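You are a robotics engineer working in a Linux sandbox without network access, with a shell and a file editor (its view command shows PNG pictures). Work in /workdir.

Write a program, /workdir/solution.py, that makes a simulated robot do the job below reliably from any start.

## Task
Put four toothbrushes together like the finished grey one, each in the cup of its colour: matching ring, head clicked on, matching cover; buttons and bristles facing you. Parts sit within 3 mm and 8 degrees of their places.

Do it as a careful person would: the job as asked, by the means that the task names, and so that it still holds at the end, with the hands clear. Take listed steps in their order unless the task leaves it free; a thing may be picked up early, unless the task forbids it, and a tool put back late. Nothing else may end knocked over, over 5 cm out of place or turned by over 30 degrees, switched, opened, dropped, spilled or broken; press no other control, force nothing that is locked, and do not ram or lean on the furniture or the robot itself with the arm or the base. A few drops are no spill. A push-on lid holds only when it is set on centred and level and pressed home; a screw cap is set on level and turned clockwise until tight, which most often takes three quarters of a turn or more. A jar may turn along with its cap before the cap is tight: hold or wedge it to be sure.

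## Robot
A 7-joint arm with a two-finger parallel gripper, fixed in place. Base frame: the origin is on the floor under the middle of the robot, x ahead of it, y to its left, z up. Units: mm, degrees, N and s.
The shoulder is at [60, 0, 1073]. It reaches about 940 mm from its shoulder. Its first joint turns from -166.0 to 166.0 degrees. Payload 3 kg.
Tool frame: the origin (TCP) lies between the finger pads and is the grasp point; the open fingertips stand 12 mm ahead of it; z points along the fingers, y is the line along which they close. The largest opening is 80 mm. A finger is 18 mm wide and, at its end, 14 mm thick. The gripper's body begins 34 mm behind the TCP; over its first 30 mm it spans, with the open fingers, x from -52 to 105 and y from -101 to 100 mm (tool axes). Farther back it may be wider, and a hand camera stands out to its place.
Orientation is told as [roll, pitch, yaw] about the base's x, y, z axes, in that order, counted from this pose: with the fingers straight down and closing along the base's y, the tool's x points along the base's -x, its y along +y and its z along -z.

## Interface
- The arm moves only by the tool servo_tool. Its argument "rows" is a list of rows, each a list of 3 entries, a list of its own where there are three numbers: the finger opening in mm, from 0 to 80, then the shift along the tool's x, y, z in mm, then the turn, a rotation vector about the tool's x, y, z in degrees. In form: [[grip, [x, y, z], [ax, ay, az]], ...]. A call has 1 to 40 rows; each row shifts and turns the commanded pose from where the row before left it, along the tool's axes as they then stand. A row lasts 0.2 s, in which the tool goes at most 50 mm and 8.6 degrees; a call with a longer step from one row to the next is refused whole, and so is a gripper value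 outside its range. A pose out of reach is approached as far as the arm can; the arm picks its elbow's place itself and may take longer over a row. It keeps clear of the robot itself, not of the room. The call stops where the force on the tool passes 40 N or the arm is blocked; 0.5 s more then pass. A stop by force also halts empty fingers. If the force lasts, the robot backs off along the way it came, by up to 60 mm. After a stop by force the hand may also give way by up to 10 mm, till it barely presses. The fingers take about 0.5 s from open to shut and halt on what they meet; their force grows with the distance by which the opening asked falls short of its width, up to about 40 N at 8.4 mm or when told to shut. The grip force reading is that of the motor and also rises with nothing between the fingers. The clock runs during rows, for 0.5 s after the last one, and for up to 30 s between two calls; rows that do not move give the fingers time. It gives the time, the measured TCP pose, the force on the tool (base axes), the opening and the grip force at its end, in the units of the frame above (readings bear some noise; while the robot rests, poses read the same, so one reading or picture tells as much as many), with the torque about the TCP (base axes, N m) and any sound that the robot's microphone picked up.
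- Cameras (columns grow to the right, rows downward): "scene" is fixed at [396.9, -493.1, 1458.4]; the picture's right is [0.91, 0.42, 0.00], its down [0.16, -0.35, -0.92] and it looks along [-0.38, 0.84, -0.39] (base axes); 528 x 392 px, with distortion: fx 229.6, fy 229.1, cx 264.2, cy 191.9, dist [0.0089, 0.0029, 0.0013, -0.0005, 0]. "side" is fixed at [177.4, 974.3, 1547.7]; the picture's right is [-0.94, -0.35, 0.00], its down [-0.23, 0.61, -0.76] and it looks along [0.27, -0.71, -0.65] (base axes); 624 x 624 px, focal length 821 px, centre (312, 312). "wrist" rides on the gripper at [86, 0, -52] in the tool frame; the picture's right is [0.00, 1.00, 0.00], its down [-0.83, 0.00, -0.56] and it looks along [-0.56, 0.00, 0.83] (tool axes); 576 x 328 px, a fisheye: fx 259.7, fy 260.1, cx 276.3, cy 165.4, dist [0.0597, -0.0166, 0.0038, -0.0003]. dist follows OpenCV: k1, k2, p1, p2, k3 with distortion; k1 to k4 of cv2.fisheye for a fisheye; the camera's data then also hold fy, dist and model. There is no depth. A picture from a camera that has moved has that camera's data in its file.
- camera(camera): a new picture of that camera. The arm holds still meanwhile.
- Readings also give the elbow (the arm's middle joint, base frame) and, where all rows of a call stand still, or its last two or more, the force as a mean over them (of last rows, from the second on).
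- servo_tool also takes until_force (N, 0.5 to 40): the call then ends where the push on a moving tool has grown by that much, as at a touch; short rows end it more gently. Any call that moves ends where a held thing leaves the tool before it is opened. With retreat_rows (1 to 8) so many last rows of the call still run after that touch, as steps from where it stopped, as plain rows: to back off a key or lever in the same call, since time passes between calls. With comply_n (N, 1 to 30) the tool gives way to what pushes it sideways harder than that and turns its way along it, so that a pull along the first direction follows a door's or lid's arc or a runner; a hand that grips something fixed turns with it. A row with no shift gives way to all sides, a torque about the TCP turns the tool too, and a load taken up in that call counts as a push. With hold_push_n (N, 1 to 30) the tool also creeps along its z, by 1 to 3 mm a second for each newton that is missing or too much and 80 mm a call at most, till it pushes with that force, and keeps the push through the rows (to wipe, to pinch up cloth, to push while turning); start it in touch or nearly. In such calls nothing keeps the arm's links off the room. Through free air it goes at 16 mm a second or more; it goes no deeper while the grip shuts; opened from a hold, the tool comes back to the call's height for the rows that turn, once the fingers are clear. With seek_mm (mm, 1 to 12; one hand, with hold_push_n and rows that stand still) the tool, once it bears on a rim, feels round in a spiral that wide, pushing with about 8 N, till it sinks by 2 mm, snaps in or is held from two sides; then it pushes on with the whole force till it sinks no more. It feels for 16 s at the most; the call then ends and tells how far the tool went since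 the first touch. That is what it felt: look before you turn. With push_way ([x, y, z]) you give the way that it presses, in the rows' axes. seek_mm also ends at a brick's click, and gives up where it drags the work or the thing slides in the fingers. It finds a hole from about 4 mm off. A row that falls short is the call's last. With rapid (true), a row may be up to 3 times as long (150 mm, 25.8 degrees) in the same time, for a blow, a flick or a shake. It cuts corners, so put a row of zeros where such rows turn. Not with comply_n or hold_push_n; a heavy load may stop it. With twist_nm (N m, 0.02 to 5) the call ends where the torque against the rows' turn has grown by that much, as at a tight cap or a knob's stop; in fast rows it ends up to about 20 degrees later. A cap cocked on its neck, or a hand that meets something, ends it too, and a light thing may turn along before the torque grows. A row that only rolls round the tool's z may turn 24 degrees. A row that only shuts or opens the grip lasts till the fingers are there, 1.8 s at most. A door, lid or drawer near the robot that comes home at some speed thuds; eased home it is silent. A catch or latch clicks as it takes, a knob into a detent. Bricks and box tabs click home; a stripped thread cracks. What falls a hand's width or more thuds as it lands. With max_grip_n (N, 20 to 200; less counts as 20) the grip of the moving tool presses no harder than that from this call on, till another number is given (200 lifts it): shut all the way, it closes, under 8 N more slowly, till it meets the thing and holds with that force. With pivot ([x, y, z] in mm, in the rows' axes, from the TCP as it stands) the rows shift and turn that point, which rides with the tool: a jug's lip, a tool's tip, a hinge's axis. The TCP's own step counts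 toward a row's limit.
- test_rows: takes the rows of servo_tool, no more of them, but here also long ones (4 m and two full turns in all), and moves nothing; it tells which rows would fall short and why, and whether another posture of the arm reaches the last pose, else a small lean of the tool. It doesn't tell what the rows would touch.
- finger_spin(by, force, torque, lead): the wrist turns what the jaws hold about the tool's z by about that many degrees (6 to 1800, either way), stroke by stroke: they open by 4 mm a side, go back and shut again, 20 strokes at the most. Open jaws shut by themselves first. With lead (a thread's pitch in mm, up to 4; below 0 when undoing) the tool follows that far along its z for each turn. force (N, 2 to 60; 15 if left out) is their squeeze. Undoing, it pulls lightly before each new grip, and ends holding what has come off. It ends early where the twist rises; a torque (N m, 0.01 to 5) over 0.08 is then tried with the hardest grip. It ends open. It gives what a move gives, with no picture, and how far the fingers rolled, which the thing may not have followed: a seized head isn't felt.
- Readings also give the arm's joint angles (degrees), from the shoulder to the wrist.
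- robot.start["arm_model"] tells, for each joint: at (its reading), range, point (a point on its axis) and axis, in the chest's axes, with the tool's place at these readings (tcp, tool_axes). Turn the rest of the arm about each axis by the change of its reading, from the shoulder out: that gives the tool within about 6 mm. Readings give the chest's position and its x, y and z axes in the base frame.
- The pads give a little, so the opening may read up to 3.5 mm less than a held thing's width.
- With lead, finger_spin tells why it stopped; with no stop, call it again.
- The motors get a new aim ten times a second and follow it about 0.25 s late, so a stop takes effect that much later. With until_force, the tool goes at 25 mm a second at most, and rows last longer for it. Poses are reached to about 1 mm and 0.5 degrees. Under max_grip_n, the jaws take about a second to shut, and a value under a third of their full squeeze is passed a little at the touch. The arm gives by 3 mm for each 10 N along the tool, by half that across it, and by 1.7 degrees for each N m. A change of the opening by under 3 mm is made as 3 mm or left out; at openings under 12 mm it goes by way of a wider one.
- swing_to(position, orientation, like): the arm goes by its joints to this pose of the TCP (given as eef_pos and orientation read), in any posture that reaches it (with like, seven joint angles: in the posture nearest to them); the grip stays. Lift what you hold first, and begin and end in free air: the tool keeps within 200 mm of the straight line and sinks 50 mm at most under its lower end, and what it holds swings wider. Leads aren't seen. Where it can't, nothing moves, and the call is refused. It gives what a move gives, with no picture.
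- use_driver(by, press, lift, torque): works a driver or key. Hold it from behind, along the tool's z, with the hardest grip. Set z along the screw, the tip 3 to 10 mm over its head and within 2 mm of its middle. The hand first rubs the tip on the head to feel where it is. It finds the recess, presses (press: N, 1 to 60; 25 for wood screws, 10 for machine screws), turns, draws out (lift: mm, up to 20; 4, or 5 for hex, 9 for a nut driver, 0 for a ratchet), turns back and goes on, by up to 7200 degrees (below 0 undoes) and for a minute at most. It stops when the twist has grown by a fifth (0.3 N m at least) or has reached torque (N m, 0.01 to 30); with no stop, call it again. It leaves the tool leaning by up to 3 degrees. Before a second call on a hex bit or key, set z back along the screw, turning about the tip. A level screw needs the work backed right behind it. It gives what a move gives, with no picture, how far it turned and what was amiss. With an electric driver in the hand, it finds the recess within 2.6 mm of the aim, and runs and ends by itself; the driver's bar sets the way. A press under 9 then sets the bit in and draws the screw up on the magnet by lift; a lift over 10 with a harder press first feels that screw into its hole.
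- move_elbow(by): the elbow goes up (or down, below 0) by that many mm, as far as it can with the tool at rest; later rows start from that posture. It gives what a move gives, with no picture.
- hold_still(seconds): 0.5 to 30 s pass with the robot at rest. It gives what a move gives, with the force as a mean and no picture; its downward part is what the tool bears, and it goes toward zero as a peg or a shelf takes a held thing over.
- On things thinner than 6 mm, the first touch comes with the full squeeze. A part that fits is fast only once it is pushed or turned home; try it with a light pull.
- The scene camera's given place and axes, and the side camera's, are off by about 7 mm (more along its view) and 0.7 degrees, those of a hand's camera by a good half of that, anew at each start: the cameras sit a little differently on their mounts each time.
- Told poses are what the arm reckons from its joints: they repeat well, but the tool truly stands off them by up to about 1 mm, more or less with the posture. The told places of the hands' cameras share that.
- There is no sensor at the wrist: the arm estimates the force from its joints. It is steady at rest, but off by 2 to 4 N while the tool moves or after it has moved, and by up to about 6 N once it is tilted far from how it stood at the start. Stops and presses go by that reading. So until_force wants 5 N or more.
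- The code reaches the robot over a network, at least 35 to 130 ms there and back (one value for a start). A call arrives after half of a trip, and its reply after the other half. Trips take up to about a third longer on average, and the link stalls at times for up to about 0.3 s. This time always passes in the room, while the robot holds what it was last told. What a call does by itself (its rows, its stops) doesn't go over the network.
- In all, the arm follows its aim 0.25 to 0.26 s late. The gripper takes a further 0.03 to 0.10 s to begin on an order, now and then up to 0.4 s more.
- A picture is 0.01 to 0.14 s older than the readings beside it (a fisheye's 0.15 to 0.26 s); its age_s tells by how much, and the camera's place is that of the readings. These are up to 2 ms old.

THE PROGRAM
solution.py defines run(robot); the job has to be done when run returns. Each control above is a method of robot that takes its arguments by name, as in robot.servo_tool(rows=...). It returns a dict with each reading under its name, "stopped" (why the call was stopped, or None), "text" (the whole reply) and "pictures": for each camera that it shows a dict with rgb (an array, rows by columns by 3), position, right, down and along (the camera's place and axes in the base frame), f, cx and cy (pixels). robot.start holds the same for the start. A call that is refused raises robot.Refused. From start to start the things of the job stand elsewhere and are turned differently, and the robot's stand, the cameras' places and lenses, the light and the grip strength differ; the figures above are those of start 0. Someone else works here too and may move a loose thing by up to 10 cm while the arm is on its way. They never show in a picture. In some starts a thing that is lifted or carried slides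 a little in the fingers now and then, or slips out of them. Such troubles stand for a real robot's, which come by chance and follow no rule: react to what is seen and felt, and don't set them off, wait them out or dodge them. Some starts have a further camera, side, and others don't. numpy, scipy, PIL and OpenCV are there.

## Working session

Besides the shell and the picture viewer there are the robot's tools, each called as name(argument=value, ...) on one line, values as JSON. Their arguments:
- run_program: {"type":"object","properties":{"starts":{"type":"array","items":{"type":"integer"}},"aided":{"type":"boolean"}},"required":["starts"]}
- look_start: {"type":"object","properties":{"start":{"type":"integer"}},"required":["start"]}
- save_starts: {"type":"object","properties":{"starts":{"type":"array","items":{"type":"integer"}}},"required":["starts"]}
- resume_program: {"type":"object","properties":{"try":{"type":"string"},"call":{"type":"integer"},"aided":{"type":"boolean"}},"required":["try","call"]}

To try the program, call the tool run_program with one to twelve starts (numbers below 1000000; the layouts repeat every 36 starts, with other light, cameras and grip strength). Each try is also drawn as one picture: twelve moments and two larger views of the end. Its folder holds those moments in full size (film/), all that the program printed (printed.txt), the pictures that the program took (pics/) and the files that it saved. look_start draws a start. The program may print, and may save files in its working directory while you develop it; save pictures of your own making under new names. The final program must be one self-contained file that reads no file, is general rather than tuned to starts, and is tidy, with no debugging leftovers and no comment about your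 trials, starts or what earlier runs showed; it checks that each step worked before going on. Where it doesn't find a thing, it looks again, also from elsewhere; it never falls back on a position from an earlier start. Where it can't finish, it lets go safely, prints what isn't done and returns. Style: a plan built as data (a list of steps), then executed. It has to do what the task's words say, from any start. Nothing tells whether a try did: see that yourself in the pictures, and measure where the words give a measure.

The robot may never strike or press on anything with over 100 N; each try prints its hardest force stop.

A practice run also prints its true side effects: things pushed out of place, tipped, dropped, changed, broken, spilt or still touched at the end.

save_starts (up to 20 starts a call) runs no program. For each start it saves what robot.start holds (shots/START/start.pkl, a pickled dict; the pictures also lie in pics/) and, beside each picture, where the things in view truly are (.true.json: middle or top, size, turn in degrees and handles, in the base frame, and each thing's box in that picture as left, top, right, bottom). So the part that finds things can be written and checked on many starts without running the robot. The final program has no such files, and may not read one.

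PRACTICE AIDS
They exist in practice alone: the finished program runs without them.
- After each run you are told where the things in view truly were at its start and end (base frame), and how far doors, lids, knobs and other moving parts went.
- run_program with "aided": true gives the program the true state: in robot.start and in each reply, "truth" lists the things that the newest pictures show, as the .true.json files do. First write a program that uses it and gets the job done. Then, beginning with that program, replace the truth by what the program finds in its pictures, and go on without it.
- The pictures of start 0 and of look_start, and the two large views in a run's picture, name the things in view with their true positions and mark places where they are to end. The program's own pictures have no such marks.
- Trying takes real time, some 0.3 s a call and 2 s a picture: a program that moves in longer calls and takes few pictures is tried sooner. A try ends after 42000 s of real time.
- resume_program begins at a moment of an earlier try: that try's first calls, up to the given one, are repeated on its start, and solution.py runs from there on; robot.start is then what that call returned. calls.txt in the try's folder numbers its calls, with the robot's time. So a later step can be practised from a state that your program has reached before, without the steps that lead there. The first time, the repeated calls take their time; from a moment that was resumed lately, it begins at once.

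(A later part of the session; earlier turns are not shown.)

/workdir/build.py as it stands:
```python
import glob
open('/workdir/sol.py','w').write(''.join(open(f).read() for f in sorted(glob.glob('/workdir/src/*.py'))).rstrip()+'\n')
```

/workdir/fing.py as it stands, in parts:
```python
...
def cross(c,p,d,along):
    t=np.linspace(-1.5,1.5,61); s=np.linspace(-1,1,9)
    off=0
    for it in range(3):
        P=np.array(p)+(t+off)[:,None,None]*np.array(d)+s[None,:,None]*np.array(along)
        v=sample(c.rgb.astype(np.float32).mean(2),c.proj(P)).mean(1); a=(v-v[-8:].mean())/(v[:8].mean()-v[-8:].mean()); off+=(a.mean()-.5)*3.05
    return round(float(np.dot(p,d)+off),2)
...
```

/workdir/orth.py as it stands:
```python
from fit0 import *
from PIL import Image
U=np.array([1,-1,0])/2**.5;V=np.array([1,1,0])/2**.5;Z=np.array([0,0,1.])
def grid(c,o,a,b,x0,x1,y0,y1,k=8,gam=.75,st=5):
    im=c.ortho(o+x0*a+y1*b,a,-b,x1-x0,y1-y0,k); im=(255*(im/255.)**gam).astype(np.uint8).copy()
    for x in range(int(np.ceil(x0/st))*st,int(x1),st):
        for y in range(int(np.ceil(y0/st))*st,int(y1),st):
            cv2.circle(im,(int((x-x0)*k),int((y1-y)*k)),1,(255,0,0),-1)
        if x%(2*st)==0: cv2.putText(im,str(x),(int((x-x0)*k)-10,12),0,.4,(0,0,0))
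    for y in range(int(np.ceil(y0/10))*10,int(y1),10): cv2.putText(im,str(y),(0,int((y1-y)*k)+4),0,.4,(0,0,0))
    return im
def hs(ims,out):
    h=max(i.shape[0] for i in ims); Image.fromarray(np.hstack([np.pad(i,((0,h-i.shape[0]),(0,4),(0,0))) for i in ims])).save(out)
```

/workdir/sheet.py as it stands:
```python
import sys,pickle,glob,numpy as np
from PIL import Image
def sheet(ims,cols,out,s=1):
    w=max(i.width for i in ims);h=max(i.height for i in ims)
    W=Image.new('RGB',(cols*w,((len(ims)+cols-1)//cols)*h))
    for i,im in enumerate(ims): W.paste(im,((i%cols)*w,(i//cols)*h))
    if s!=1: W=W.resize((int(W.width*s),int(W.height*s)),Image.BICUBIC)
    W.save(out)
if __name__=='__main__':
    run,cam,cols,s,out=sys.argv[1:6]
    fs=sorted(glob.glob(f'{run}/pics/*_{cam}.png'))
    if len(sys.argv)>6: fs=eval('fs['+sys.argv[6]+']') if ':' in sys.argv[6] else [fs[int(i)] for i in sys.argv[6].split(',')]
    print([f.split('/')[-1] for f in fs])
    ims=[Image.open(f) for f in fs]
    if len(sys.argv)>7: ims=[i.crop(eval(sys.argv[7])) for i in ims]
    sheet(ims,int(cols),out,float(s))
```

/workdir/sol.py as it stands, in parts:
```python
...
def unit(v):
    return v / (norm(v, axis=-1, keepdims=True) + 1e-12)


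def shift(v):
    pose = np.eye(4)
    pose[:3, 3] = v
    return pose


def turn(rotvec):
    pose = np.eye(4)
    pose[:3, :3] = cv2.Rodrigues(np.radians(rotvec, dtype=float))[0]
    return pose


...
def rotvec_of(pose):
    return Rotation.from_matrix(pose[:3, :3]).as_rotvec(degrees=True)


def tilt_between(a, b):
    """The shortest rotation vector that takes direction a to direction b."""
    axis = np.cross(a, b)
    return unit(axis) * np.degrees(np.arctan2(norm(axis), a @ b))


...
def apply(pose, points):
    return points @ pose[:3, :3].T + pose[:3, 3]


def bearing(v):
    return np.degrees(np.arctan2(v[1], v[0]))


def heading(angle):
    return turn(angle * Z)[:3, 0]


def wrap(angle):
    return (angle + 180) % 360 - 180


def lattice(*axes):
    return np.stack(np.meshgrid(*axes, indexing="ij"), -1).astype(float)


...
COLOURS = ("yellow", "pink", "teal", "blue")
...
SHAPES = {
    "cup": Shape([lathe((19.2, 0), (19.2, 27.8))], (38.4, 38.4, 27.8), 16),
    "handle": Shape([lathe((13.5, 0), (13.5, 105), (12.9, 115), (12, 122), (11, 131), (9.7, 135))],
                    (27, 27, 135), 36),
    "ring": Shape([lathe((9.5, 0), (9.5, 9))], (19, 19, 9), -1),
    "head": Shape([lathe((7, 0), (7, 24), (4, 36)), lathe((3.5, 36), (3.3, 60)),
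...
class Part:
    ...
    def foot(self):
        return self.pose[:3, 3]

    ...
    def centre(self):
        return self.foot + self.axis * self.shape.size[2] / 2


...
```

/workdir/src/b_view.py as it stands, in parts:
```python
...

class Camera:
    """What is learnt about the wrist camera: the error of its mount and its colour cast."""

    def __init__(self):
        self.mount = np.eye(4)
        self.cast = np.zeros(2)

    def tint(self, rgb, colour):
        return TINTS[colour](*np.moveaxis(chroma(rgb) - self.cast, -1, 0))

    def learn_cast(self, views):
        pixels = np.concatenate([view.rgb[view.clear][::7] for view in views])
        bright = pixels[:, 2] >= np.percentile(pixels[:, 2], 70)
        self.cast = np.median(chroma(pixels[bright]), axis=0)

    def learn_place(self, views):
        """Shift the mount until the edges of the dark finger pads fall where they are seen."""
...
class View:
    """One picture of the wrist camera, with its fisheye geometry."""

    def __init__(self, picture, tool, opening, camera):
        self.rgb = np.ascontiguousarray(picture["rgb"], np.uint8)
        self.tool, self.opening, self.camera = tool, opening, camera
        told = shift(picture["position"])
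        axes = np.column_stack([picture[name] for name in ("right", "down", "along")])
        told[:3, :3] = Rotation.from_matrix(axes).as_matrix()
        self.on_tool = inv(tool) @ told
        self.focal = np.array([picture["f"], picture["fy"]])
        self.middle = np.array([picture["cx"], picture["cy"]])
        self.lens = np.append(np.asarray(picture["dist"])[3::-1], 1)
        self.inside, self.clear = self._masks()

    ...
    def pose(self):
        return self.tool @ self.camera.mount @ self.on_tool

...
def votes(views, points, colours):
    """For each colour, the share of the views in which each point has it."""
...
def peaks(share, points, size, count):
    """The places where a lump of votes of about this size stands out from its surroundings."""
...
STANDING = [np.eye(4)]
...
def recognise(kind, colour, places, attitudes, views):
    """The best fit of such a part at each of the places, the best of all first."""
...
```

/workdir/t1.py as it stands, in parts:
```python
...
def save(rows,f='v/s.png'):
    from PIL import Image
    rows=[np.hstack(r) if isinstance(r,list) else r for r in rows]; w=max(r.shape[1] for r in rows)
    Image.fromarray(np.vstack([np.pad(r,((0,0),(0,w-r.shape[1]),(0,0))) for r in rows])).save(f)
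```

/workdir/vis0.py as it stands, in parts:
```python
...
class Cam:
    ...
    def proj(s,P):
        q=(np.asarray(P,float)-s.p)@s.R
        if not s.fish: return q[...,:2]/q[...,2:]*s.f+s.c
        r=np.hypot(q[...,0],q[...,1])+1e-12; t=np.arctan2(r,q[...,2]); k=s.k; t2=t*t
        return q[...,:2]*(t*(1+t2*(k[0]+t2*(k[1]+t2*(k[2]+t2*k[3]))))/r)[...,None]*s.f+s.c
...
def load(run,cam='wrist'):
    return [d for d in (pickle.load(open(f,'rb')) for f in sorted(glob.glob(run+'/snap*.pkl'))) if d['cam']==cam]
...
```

View /workdir/v/s.png

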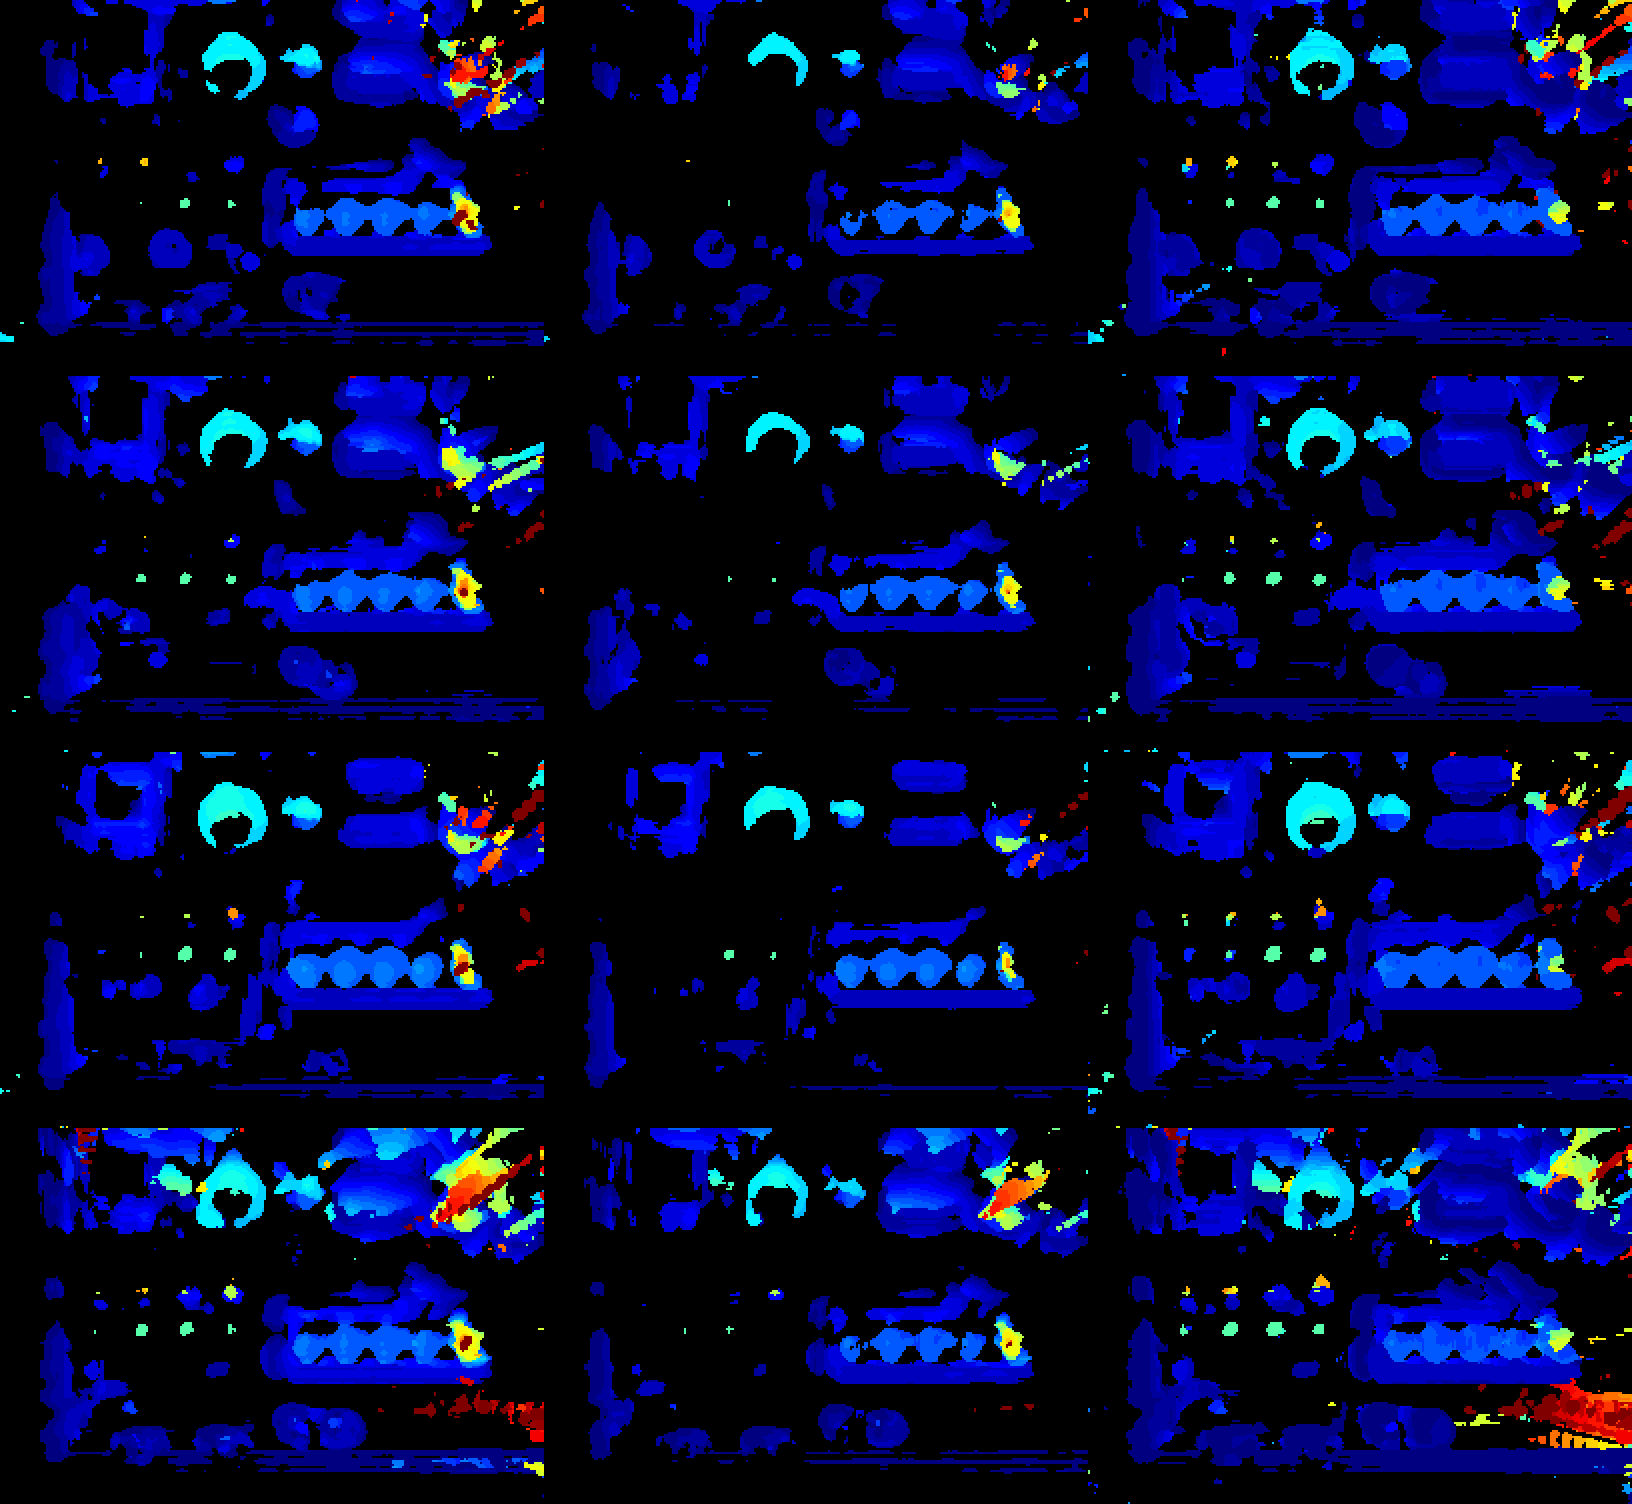

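```bash
cd /workdir && df -h . | tail -1 && python - <<'E'
s=open('src/b_view.py').read()
s=s.replace('''class Camera:
    """What is learnt about the wrist camera: the error of its mount and its colour cast."""

    def __init__(self):
        self.mount = np.eye(4)
''','''def told_pose(picture):
    pose = shift(picture["position"])
    axes = np.column_stack([picture[name] for name in ("right", "down", "along")])
    pose[:3, :3] = Rotation.from_matrix(axes).as_matrix()
    return pose


class Camera:
    """What is learnt about the wrist camera: its pose on the tool and its colour cast."""

    def __init__(self, picture, tool):
        self.told_mount = self.mount = inv(tool) @ told_pose(picture)
''')
old=s[s.index("    def __init__(self, picture, tool, opening, camera):"):s.index("        self.focal =")]
s=s.replace(old,'''    def __init__(self, picture, opening, camera):
        self.rgb = np.ascontiguousarray(picture["rgb"], np.uint8)
        self.tool = told_pose(picture) @ inv(camera.told_mount)
        self.opening, self.camera = opening, camera
''').replace("self.tool @ self.camera.mount @ self.on_tool","self.tool @ self.camera.mount")
open('src/b_view.py','w').write(s)
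E
cat > src/c_arm.py <<'E'
# ---------------------------------------------------------------- the arm

DOWN = turn(180 * Y)  # the tool with its fingers down, at no yaw
SHOULDER = np.array([60.0, 0.0, 1073.0])
MIDDLE_YAW = 45  # the yaw, counted from the arm's bearing, with the last joint at mid-range


class Setback(Exception):
    """Something did not go as it should."""


def tool_pose(position, yaw, tilt=(0, 0, 0)):
    return shift(position) @ turn(tilt) @ turn(yaw * Z) @ DOWN


def tool_terms(pose):
    """The position, yaw and tilt of a pose, with the yaw wound as the last joint can take it."""
    tilt = tilt_between(-Z, pose[:3, 2])
    middle = bearing(pose[:3, 3] - SHOULDER) + MIDDLE_YAW
    return pose[:3, 3], middle + wrap(bearing(-(turn(-tilt) @ pose)[:3, 0]) - middle), tilt


def between(start, goal, step, swing):
    """Poses on the straight way to a goal, at most `step` mm and about `swing` degrees apart."""
    first, last = tool_terms(start), tool_terms(goal)
    length, yaw, tilt = (norm(b - a) for a, b in zip(first, last))
    count = int(max(length / step, np.hypot(yaw + tilt / 3, tilt) / swing)) + 1
    return [tool_pose(*(a + (b - a) * k / count for a, b in zip(first, last))) for k in range(1, count + 1)]


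def wrist_and_elbow(pose):
    """Roughly where the wrist and the elbow are for a tool pose, with the elbow up."""
    along = pose[:3, 2]
    back = pose[:3, 3] - 207 * along
    elbow = SHOULDER + 300 * Z
    for _ in range(2):
        wrist = back + 88 * unit(np.cross(along, np.cross(elbow - back, along)))
        span, way = norm(wrist - SHOULDER), unit(wrist - SHOULDER)
        out = np.clip((span ** 2 + 327 ** 2 - 393 ** 2) / (2 * span), -327, 327)
        elbow = SHOULDER + out * way + np.sqrt(327 ** 2 - out ** 2) * unit(Z - way * way[2])
    return wrist, elbow


def comfortable(pose):
    """Whether the arm holds this pose well inside its reach and its joints' ranges."""
    wrist, elbow = wrist_and_elbow(pose)
    forearm = unit(wrist - elbow) @ pose[:3, :3]
    roll = wrap(bearing(-forearm) - MIDDLE_YAW)
    return 260 < norm(wrist - SHOULDER) < 680 and abs(roll) < 140 and forearm[2] < .94


class Arm:
    def __init__(self, robot):
        self.robot = robot
        self.reading = robot.start
        self.grip = self.opening

    @property
    def pose(self):
        pose = shift(self.reading["eef_pos"])
        pose[:3, :3] = Rotation.from_euler("xyz", self.reading["orientation"], degrees=True).as_matrix()
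        return pose @ DOWN

    @property
    def opening(self):
        return float(np.clip(self.reading["gripper_width"], 0, 80))

    def _rows(self, goals, step, swing):
        poses = [self.pose]
        for goal in goals:
            poses += between(poses[-1], goal, step, swing) + [goal]
        changes = [inv(a) @ b for a, b in zip(poses, poses[1:])]
        return [[self.grip, change[:3, 3].tolist(), rotvec_of(change).tolist()] for change in changes]

    def _still(self, count):
        return [[self.grip, [0, 0, 0], [0, 0, 0]]] * count

    def _send(self, rows, **options):
        """Run rows; tells whether they were stopped."""
        for first in range(0, len(rows), 40):
            self.reading = self.robot.servo_tool(rows=rows[first:first + 40], **options)
            if self.reading["stopped"] or "out of reach" in self.reading["text"]:
                return True
        return False

    def can_reach(self, *goals):
        return "would fall short" not in self.robot.test_rows(rows=self._rows(goals, 300, 60))

    def move(self, *goals, step=40):
        """Go through free air and come to rest."""
        if self._send(self._rows(goals, step, 8) + self._still(2)):
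            raise Setback(f"the arm fell short ({self.reading['stopped'] or 'out of reach'})")

    def feel(self, goal, force, step=4):
        """Go slowly towards a goal; tells whether a touch of that force ended the move."""
        return self._send(self._rows([goal], step, 2), until_force=force)

    def set_grip(self, opening):
        self.grip = float(opening)
        self._send(self._still(4))


E
cat > rec.py <<'E'
"""dev only: record a try's replies, or play them back offline"""
import pickle,cv2,numpy as np,copy
def pack(r):
    r=dict(r); r['pictures']={k:dict(v,rgb=cv2.imencode('.png',np.ascontiguousarray(v['rgb']))[1]) for k,v in r.get('pictures',{}).items() if k=='wrist'}; return r
def unpack(r):
    for v in r['pictures'].values(): v['rgb']=cv2.imdecode(v['rgb'],1)
    return r
class Recorder:
    def __init__(s,robot):
        s.robot=robot; s.start=robot.start; s.Refused=robot.Refused; s.f=open('rec.pkl','wb'); s.n=0; s.put('start',{},robot.start)
    def put(s,name,kw,r): pickle.dump((name,kw,pack(r)),s.f); s.f.flush()
    def __getattr__(s,name):
        def call(**kw):
            r=getattr(s.robot,name)(**kw); s.n+=1; s.put(name,kw,r); s.last=r; return r
        return call
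def read(run):
    out=[]
    with open(run+'/rec.pkl','rb') as f:
        try:
            while True: n,kw,r=pickle.load(f); out.append((n,kw,unpack(r)))
        except EOFError: return out
class End(BaseException): pass
class Player:
    class Refused(Exception): pass
    def __init__(s,run,stop=None): s.calls=read(run)[:stop]; s.start=s.calls[0][2]; s.n=0
    def __getattr__(s,name):
        if name.startswith('__'): raise AttributeError(name)
        def call(**kw):
            s.n+=1
            if s.n>=len(s.calls) or s.calls[s.n][0]!=name: raise End(f'call {s.n} {name}')
            s.last=s.calls[s.n][2]; return s.last
        return call
E
cat > src/e_scene.py <<'E'
# ---------------------------------------------------------------- the scene

FOUND = .45  # the share of its outline by which a part counts as seen


class Scene:
    """The pictures taken so far and what they have shown."""

    def __init__(self, arm):
        self.arm = arm
        self.camera = Camera(arm.robot.start["pictures"]["wrist"], arm.pose)
        self.views = []

    def look(self):
        picture = self.arm.robot.camera(camera="wrist")["pictures"]["wrist"]
        self.views.append(View(picture, self.arm.opening, self.camera))
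        return self.views[-1]

    def look_from(self, position, yaw):
        """A picture with the fingers down, from as near to the position as the arm easily gets."""
        pose = tool_pose(position, yaw)
        while norm(wrist_and_elbow(pose)[0] - SHOULDER) > 670:
            pose = shift(10 * unit((SHOULDER - position) * (1, 1, 0))) @ pose
        self.arm.move(pose)
        return self.look()

    def find_work(self):
        """Look around for four colours side by side, then make out the handles and the cups there."""
        position, yaw, _ = tool_terms(self.arm.pose)
        lookout = np.append(position[:2], max(position[2], SHOULDER[2] + 120))
        self.arm.move(tool_pose(lookout, yaw))
        for turns in ((-45, 45), (0, -90), (90, 150)):
            glances = [self.look_from(lookout, bearing(lookout - SHOULDER) + angle) for angle in turns]
            self.camera.learn_cast(self.views)
            mixed = np.array([np.min([cv2.GaussianBlur(self.camera.tint(view.rgb, colour) * view.clear, (0, 0), 14)
                                      for colour in COLOURS], axis=0) for view in glances])
            k, row, column = np.unravel_index(mixed.argmax(), mixed.shape)
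            ray = glances[k].ray(np.array([column, row]))
            spot = glances[k].pose[:3, 3] + ray * 330 / max(-ray[2], .4)
            outward = bearing(spot - SHOULDER)
            for angle in (-55, 0, 55):
                self.look_from(np.append((spot - 150 * heading(outward + angle))[:2], lookout[2]), outward + angle / 2)
            self.camera.learn_cast(self.views[-3:])
            self.camera.learn_place(self.views)
            points = spot + lattice(np.arange(-450, 451, 6), np.arange(-450, 451, 6), np.arange(-200, 201, 8))
            shares = dict(zip(COLOURS, votes(self.views, points, COLOURS)))
            found = [recognise(kind, colour, peaks(shares[colour] ** 2, points, SHAPES[kind].size, 6), STANDING, self.views)
                     for kind in ("handle", "cup") for colour in COLOURS]
            print(spot.round(), [[(p.centre.round().tolist(), round(p.match, 2)) for p in fits[:2]] for fits in found])
            if all(fits and fits[0].match > .3 for fits in found):
                return [fits[0] for fits in found]
        raise Setback("no handles and cups are to be seen")

    def survey(self):
        """Pictures of the whole work area from the front, from above and from behind."""
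        rows = ((-230, 0, (-1, -.33, .33, 1)), (-80, 35, (1, .33, -.33, -1)),
                (40, 85, (-1.2, -.4, .4, 1)), (130, 160, (.5, -.4)))
        views = []
        for depth, angle, stations in rows:
            for station in stations:
                yaw = bearing(self.frame[:3, 1]) + (angle if angle > 90 else angle * np.sign(station))
                lens = apply(self.frame, np.array([station * self.half_width, depth, 285]))
                views.append(self.look_from(lens + 87 * heading(yaw), yaw))
        return views

    def set_frame(self, parts):
        cups = np.array([part.foot for part in parts if part.kind == "cup"])
        across = np.cross(Z, np.linalg.svd(cups - cups.mean(0))[2][0])
        axes = turn((bearing(across * np.sign(across @ (cups[0] - SHOULDER))) - 90) * Z)
        feet = apply(inv(axes), np.array([part.foot for part in parts]))
        middle = (feet.min(0) + feet.max(0)) / 2
        middle[2] = np.median([part.foot[2] for part in parts if part.kind == "handle"])
        self.frame, self.half_width = axes @ shift(middle), np.ptp(feet[:, 0]) / 2


E
cat > solution.py <<'E'
import sys; sys.path.insert(0,'/workdir')
import sol,rec
def run(robot):
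    sys.stdout=open('log.txt','w',buffering=1)
    robot=rec.Recorder(robot)
    sc=sol.Scene(sol.Arm(robot)); sc.set_frame(sc.find_work()); print(sc.frame.round(2),sc.half_width)
    if abs(sc.half_width-202)<15 and abs(sc.frame[2,3]-868)<12: sc.survey()
E
python build.py && python -c "
from sol import *
import pickle
for s in (0,3,13):
    d=pickle.load(open(f'shots/{s}/start.pkl','rb')); T=tool_pose(np.array(d['eef_pos']),0); w,e=wrist_and_elbow(T); f=unit(w-e)@T[:3,:3]; print(w,e,d['elbow'],d['arm_model']['point'][4],d['joint angles'],wrap(bearing(-f)-45),tool_terms(T))
"
```

```text
/dev/vda        252G  1.8G   80G   3% /
[  66.38559284  348.01480983 1345.3       ] [  59.23933682  -41.45614317 1397.36061658] [9.1, -38.0, 1393.0] [54.7, 349.2, 272.4] [64.5, -23.6, 21.4, 131.4, 8.9, 71.1, 81.2] -133.94881925045627 (array([  68. ,  436. , 1138.3]), np.float64(0.0), array([ 0.00000000e+00, -8.59193837e-19,  0.00000000e+00]))
[ 228.97942432  301.53262367 1364.4       ] [  37.50531419  -40.14028133 1396.7464238 ] [48.9, -47.1, 1395.9] [231.4, 299.8, 291.1] [67.1, -22.9, -5.5, 129.6, -2.3, 73.1, 62.7] -105.73365131382025 (array([ 272. ,  378.3, 1157.4]), np.float64(0.0), array([ 0.00000000e+00, -8.59193837e-19,  0.00000000e+00]))
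[ 2.93100516e+02 -7.98538050e-01  1.37730000e+03] [-9.94468470e+01  5.46220902e-01  1.35849151e+03] [-99.1, -8.1, 1358.1] [293.0, -2.8, 304.2] [1.9, -43.8, -1.6, 143.2, -1.0, 80.7, 1.0] -44.80372123662522 (array([ 3.8110e+02, -1.1000e+00,  1.1703e+03]), np.float64(1.4210854715202004e-14), array([ 0.00000000e+00, -8.59193837e-19,  0.00000000e+00]))
```

run_program(starts=[13,23,19])

```text
start 13: the program ran to its end; ended at 53 s after 39 calls; force stops 0; side effects: none; picture: runs/010_start13/film.png
truly, at the start (base frame, mm): toothbrush handle middle [504.0, 485.0, 950.0], turned -44.0 degrees; marker ring middle [380.0, 378.0, 872.0], turned -179.0 degrees; bristle cover middle [440.0, 334.0, 882.0], turned 27.0 degrees; toothbrush handle middle [463.0, 524.0, 950.0], turned -44.0 degrees; marker ring middle [301.0, 400.0, 864.0], turned 128.0 degrees; bristle cover middle [405.0, 299.0, 874.0], turned -42.0 degrees; toothbrush handle middle [423.0, 562.0, 950.0], turned -44.0 degrees; marker ring middle [545.0, 383.0, 864.0], turned -47.0 degrees; bristle cover middle [468.0, 278.0, 874.0], turned 17.0 degrees; toothbrush handle middle [544.0, 446.0, 950.0], turned -44.0 degrees; marker ring middle [543.0, 222.0, 864.0], turned 156.0 degrees; bristle cover middle [623.0, 365.0, 874.0], turned 129.0 degrees; brush head middle [385.0, 523.0, 910.0], turned -44.0 degrees; brush head middle [425.0, 484.0, 910.0], turned -44.0 degrees; brush head middle [466.0, 446.0, 910.0], turned -44.0 degrees; brush head middle [506.0, 407.0, 910.0], turned -44.0 degrees
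truly, at the end (base frame, mm): toothbrush handle middle [504.0, 485.0, 950.0], turned -44.0 degrees; marker ring middle [380.0, 378.0, 872.0], turned -179.0 degrees; bristle cover middle [440.0, 334.0, 882.0], turned 27.0 degrees; toothbrush handle middle [463.0, 524.0, 950.0], turned -44.0 degrees; marker ring middle [301.0, 400.0, 864.0], turned 128.0 degrees; bristle cover middle [405.0, 299.0, 874.0], turned -42.0 degrees; toothbrush handle middle [423.0, 562.0, 950.0], turned -44.0 degrees; marker ring middle [545.0, 383.0, 864.0], turned -47.0 degrees; bristle cover middle [468.0, 278.0, 874.0], turned 17.0 degrees; toothbrush handle middle [544.0, 446.0, 950.0], turned -44.0 degrees; marker ring middle [543.0, 222.0, 864.0], turned 156.0 degrees; bristle cover middle [623.0, 365.0, 874.0], turned 129.0 degrees; brush head middle [385.0, 523.0, 910.0], turned -44.0 degrees; brush head middle [425.0, 484.0, 910.0], turned -44.0 degrees; brush head middle [466.0, 446.0, 910.0], turned -44.0 degrees; brush head middle [506.0, 407.0, 910.0], turned -44.0 degrees

start 23: the program ran to its end; ended at 54 s after 39 calls; force stops 0; side effects: none; picture: runs/010_start23/film.png
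truly, at the start (base frame, mm): toothbrush handle middle [432.0, 541.0, 950.0], turned -45.0 degrees; marker ring middle [216.0, 474.0, 864.0], turned 71.0 degrees; bristle cover middle [350.0, 334.0, 874.0], turned -77.0 degrees; toothbrush handle middle [392.0, 581.0, 950.0], turned -45.0 degrees; marker ring middle [300.0, 516.0, 872.0], turned 84.0 degrees; bristle cover middle [323.0, 374.0, 874.0], turned 174.0 degrees; toothbrush handle middle [353.0, 620.0, 950.0], turned -45.0 degrees; marker ring middle [576.0, 425.0, 864.0], turned -71.0 degrees; bristle cover middle [285.0, 416.0, 874.0], turned -71.0 degrees; toothbrush handle middle [471.0, 502.0, 950.0], turned -45.0 degrees; marker ring middle [431.0, 296.0, 864.0], turned -98.0 degrees; bristle cover middle [277.0, 549.0, 882.0], turned 14.0 degrees; brush head middle [314.0, 582.0, 910.0], turned -45.0 degrees; brush head middle [354.0, 542.0, 910.0], turned -45.0 degrees; brush head middle [393.0, 503.0, 910.0], turned -45.0 degrees; brush head middle [433.0, 463.0, 910.0], turned -45.0 degrees
truly, at the end (base frame, mm): toothbrush handle middle [432.0, 541.0, 950.0], turned -45.0 degrees; marker ring middle [216.0, 474.0, 864.0], turned 71.0 degrees; bristle cover middle [350.0, 334.0, 874.0], turned -77.0 degrees; toothbrush handle middle [392.0, 581.0, 950.0], turned -45.0 degrees; marker ring middle [300.0, 516.0, 872.0], turned 84.0 degrees; bristle cover middle [323.0, 374.0, 874.0], turned 174.0 degrees; toothbrush handle middle [353.0, 620.0, 950.0], turned -45.0 degrees; marker ring middle [576.0, 425.0, 864.0], turned -71.0 degrees; bristle cover middle [285.0, 416.0, 874.0], turned -71.0 degrees; toothbrush handle middle [471.0, 502.0, 950.0], turned -45.0 degrees; marker ring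 middle [431.0, 296.0, 864.0], turned -98.0 degrees; bristle cover middle [277.0, 549.0, 882.0], turned 14.0 degrees; brush head middle [314.0, 582.0, 910.0], turned -45.0 degrees; brush head middle [354.0, 542.0, 910.0], turned -45.0 degrees; brush head middle [393.0, 503.0, 910.0], turned -45.0 degrees; brush head middle [433.0, 463.0, 910.0], turned -45.0 degrees

start 19: the program ran to its end; ended at 52 s after 39 calls; force stops 0; side effects: none; picture: runs/010_start19/film.png
truly, at the start (base frame, mm): toothbrush handle middle [609.0, 506.0, 950.0], turned -45.0 degrees; marker ring middle [569.0, 397.0, 872.0], turned 120.0 degrees; bristle cover middle [399.0, 426.0, 874.0], turned -57.0 degrees; toothbrush handle middle [569.0, 545.0, 950.0], turned -45.0 degrees; marker ring middle [464.0, 520.0, 872.0], turned 120.0 degrees; bristle cover middle [665.0, 213.0, 874.0], turned 150.0 degrees; toothbrush handle middle [530.0, 585.0, 950.0], turned -45.0 degrees; marker ring middle [520.0, 342.0, 870.0], turned -45.0 degrees; bristle cover middle [795.0, 352.0, 874.0], turned -25.0 degrees; toothbrush handle middle [648.0, 466.0, 950.0], turned -45.0 degrees; marker ring middle [488.0, 365.0, 864.0], turned 46.0 degrees; bristle cover middle [770.0, 392.0, 874.0], turned 122.0 degrees; brush head middle [491.0, 546.0, 910.0], turned -45.0 degrees; brush head middle [531.0, 507.0, 910.0], turned -45.0 degrees; brush head middle [570.0, 467.0, 910.0], turned -45.0 degrees; brush head middle [610.0, 427.0, 910.0], turned -45.0 degrees
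truly, at the end (base frame, mm): toothbrush handle middle [609.0, 506.0, 950.0], turned -45.0 degrees; marker ring middle [569.0, 397.0, 872.0], turned 120.0 degrees; bristle cover middle [399.0, 426.0, 874.0], turned -57.0 degrees; toothbrush handle middle [569.0, 545.0, 950.0], turned -45.0 degrees; marker ring middle [464.0, 520.0, 872.0], turned 120.0 degrees; bristle cover middle [665.0, 213.0, 874.0], turned 150.0 degrees; toothbrush handle middle [530.0, 585.0, 950.0], turned -45.0 degrees; marker ring middle [520.0, 342.0, 870.0], turned -45.0 degrees; bristle cover middle [795.0, 352.0, 874.0], turned -25.0 degrees; toothbrush handle middle [648.0, 466.0, 950.0], turned -45.0 degrees; marker ring middle [488.0, 365.0, 864.0], turned 46.0 degrees; bristle cover middle [770.0, 392.0, 874.0], turned 122.0 degrees; brush head middle [491.0, 546.0, 910.0], turned -45.0 degrees; brush head middle [531.0, 507.0, 910.0], turned -45.0 degrees; brush head middle [570.0, 467.0, 910.0], turned -45.0 degrees; brush head middle [610.0, 427.0, 910.0], turned -45.0 degrees
```

```bash
cd /workdir && for s in 13 23 19; do sed 's/np.float64//g' runs/010_start$s/log.txt; done; python sheet.py runs/010_start19 wrist 4 .75 v/s.png
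```

```text
[584. 269. 917.] [[([422.0, 564.0, 932.0], (0.72)), ([468.0, 277.0, 901.0], (0.07))], [([463.0, 526.0, 931.0], (0.77)), ([403.0, 299.0, 817.0], (0.45))], [([503.0, 486.0, 932.0], (0.75)), ([438.0, 333.0, 824.0], (0.39))], [([543.0, 446.0, 933.0], (0.7)), ([624.0, 366.0, 813.0], (0.29))], [([631.0, 242.0, 886.0], (0.56)), ([428.0, 561.0, 978.0], (0.35))], [([595.0, 277.0, 885.0], (0.52)), ([469.0, 522.0, 977.0], (0.3))], [([562.0, 314.0, 882.0], (0.66)), ([785.0, 565.0, 864.0], (0.62))], [([844.0, 298.0, 1005.0], (1.0)), ([669.0, 207.0, 880.0], (0.56))]]
[[ 1.0000e+00 -4.0000e-02  0.0000e+00  6.3344e+02]
 [ 4.0000e-02  1.0000e+00  0.0000e+00  4.0689e+02]
 [ 0.0000e+00  0.0000e+00  1.0000e+00  8.6419e+02]
 [ 0.0000e+00  0.0000e+00  0.0000e+00  1.0000e+00]] 206.00845956550683
[558. 301. 916.] [[([351.0, 619.0, 936.0], (0.71)), ([283.0, 414.0, 821.0], (0.29))], [([390.0, 577.0, 937.0], (0.74)), ([525.0, 349.0, 916.0], (0.13))], [([431.0, 541.0, 935.0], (0.7)), ([348.0, 334.0, 819.0], (0.38))], [([470.0, 501.0, 935.0], (0.71))], [([560.0, 313.0, 888.0], (0.69)), ([359.0, 615.0, 985.0], (0.38))], [([524.0, 349.0, 887.0], (0.45)), ([325.0, 374.0, 860.0], (0.35))], [([490.0, 387.0, 883.0], (0.72)), ([709.0, 635.0, 869.0], (0.56))], [([770.0, 370.0, 1008.0], (0.75)), ([465.0, 505.0, 978.0], (0.42))]]
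[[ 1.0000e+00 -4.0000e-02  0.0000e+00  5.6133e+02]
 [ 4.0000e-02  1.0000e+00  0.0000e+00  4.6997e+02]
 [ 0.0000e+00  0.0000e+00  1.0000e+00  8.6809e+02]
 [ 0.0000e+00  0.0000e+00  0.0000e+00  1.0000e+00]] 204.41772962914928
[709. 359. 916.] [[([532.0, 584.0, 934.0], (0.74)), ([795.0, 349.0, 823.0], (0.3))], [([572.0, 544.0, 933.0], (0.7)), ([664.0, 211.0, 822.0], (0.32))], [([611.0, 504.0, 934.0], (0.66)), ([570.0, 397.0, 807.0], (0.26))], [([650.0, 464.0, 934.0], (0.68)), ([772.0, 390.0, 821.0], (0.28))], [([739.0, 277.0, 891.0], (0.68)), ([805.0, 352.0, 854.0], (0.22))], [([704.0, 312.0, 889.0], (0.63)), ([773.0, 682.0, 913.0], (0.34))], [([670.0, 348.0, 887.0], (0.79)), ([1027.0, 248.0, 869.0], (0.53))], [([953.0, 328.0, 1010.0], (1.0)), ([828.0, 498.0, 720.0], (0.35))]]
[[ 1.0000e+00 -2.0000e-02  0.0000e+00  7.4336e+02]
 [ 2.0000e-02  1.0000e+00  0.0000e+00  4.3225e+02]
 [ 0.0000e+00  0.0000e+00  1.0000e+00  8.6683e+02]
 [ 0.0000e+00  0.0000e+00  0.0000e+00  1.0000e+00]] 207.86446123000707
['000_wrist.png', '003_wrist.png', '006_wrist.png', '008_wrist.png', '011_wrist.png', '013_wrist.png', '016_wrist.png', '018_wrist.png', '020_wrist.png', '023_wrist.png', '025_wrist.png', '027_wrist.png', '030_wrist.png', '032_wrist.png', '034_wrist.png', '037_wrist.png', '040_wrist.png', '042_wrist.png', '045_wrist.png', '047_wrist.png']
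```

View /workdir/v/s.png

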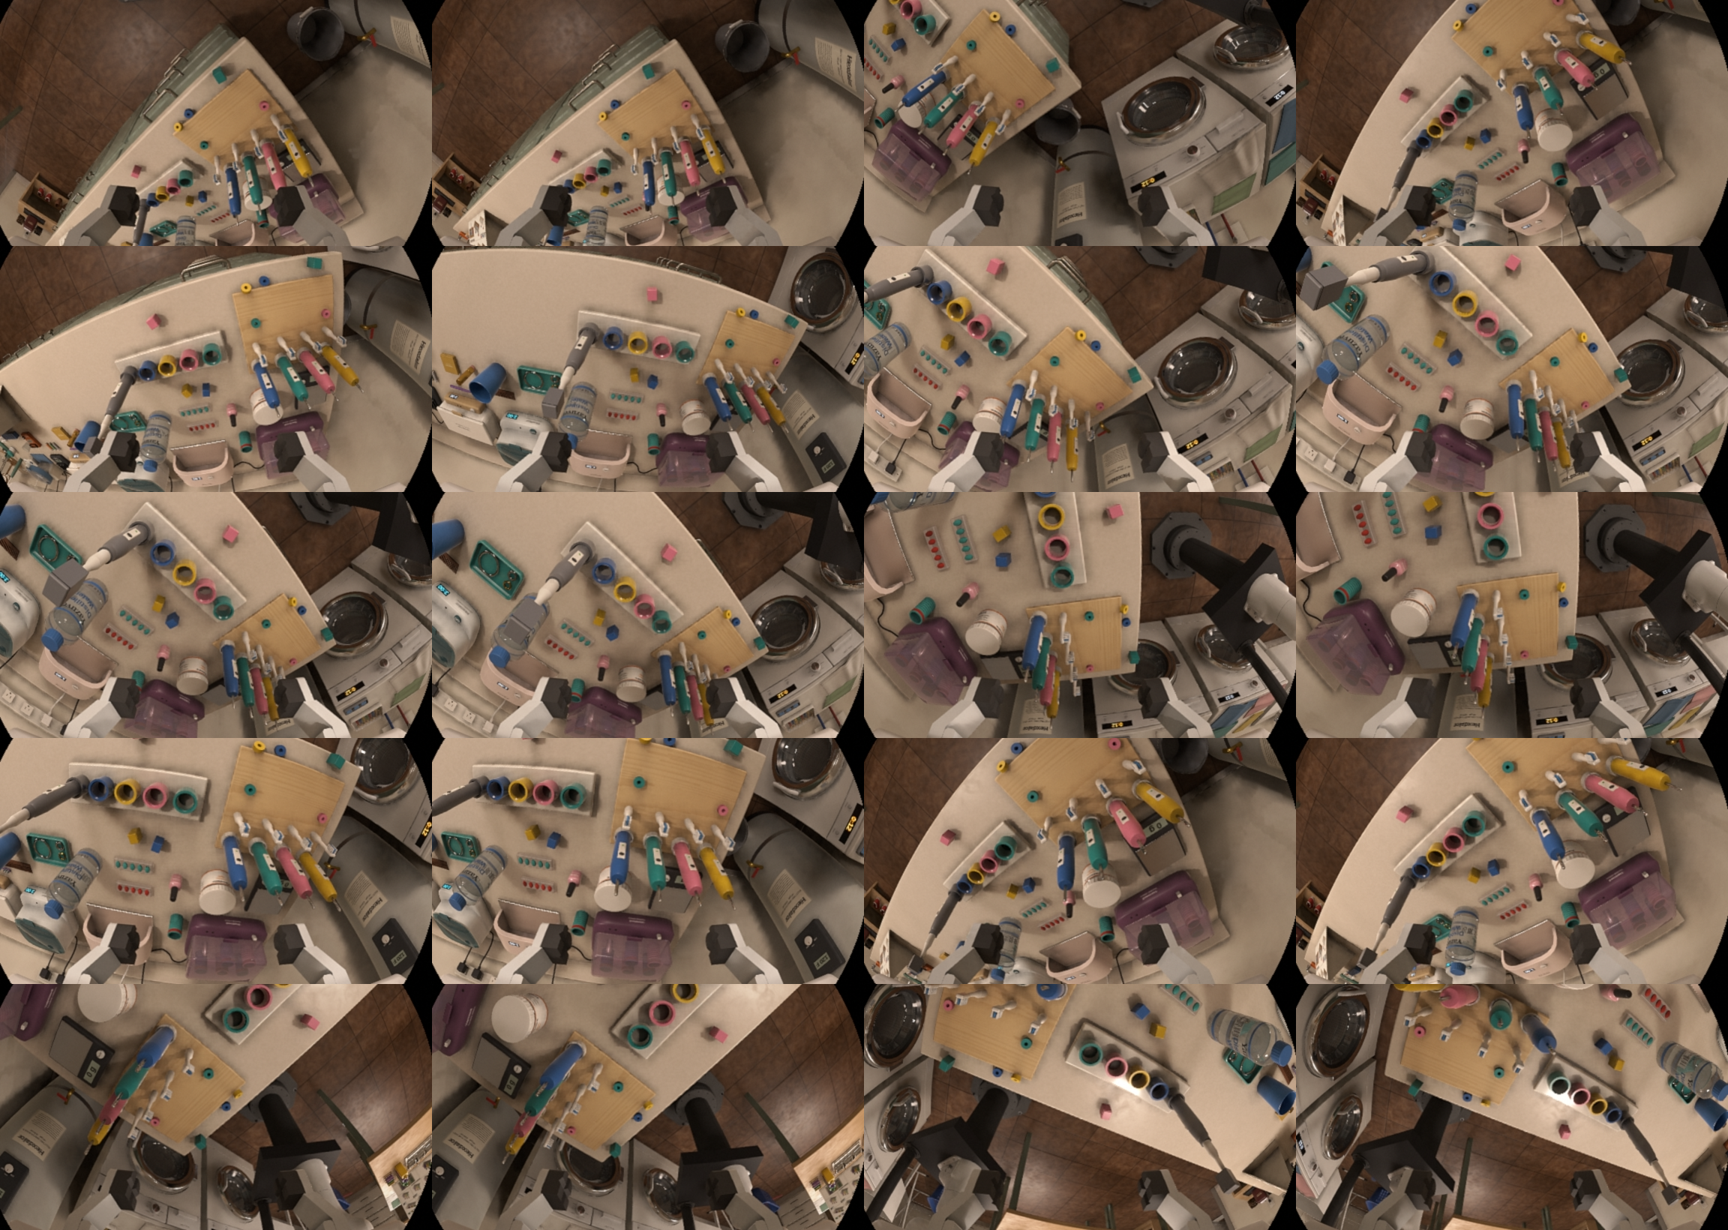

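```bash
cd /workdir && cat > t5.py <<'E'
from orth import *
D=load('runs/006_start3'); m=np.load('m3.npy'); C=[Cam(d,m) for d in D]
O=np.array([404,587,0.])
def best(p):
    c=[c for c in C if 40<c.proj(p)[0]<500 and 25<c.proj(p)[1]<200]; return sorted(c,key=lambda c:np.linalg.norm(c.p-p))
P=lambda u,v,z:O+u*U+v*V+z*Z
ims=[grid(c,P(0,0,874.5),U,V,170,290,-135,-25,k=5,st=10) for c in best(P(225,-80,874))[:2]]+[grid(c,P(0,0,874.5),U,V,410,520,-135,-25,k=5,st=10) for c in best(P(480,-80,874))[:1]]
hs(ims,'v/a.png')
ims=[grid(c,P(0,0,868),U,V,-50,220,-200,50,k=3,st=10) for c in best(P(90,-80,868))[-3:-1]]
hs(ims,'v/b.png')
a,b=Image.open('v/a.png'),Image.open('v/b.png'); W=Image.new('RGB',(max(a.width,b.width),a.height+b.height)); W.paste(a,(0,0)); W.paste(b,(0,a.height)); W.save('v/s.png')
E
python t5.py
```

```text
(no output)
```

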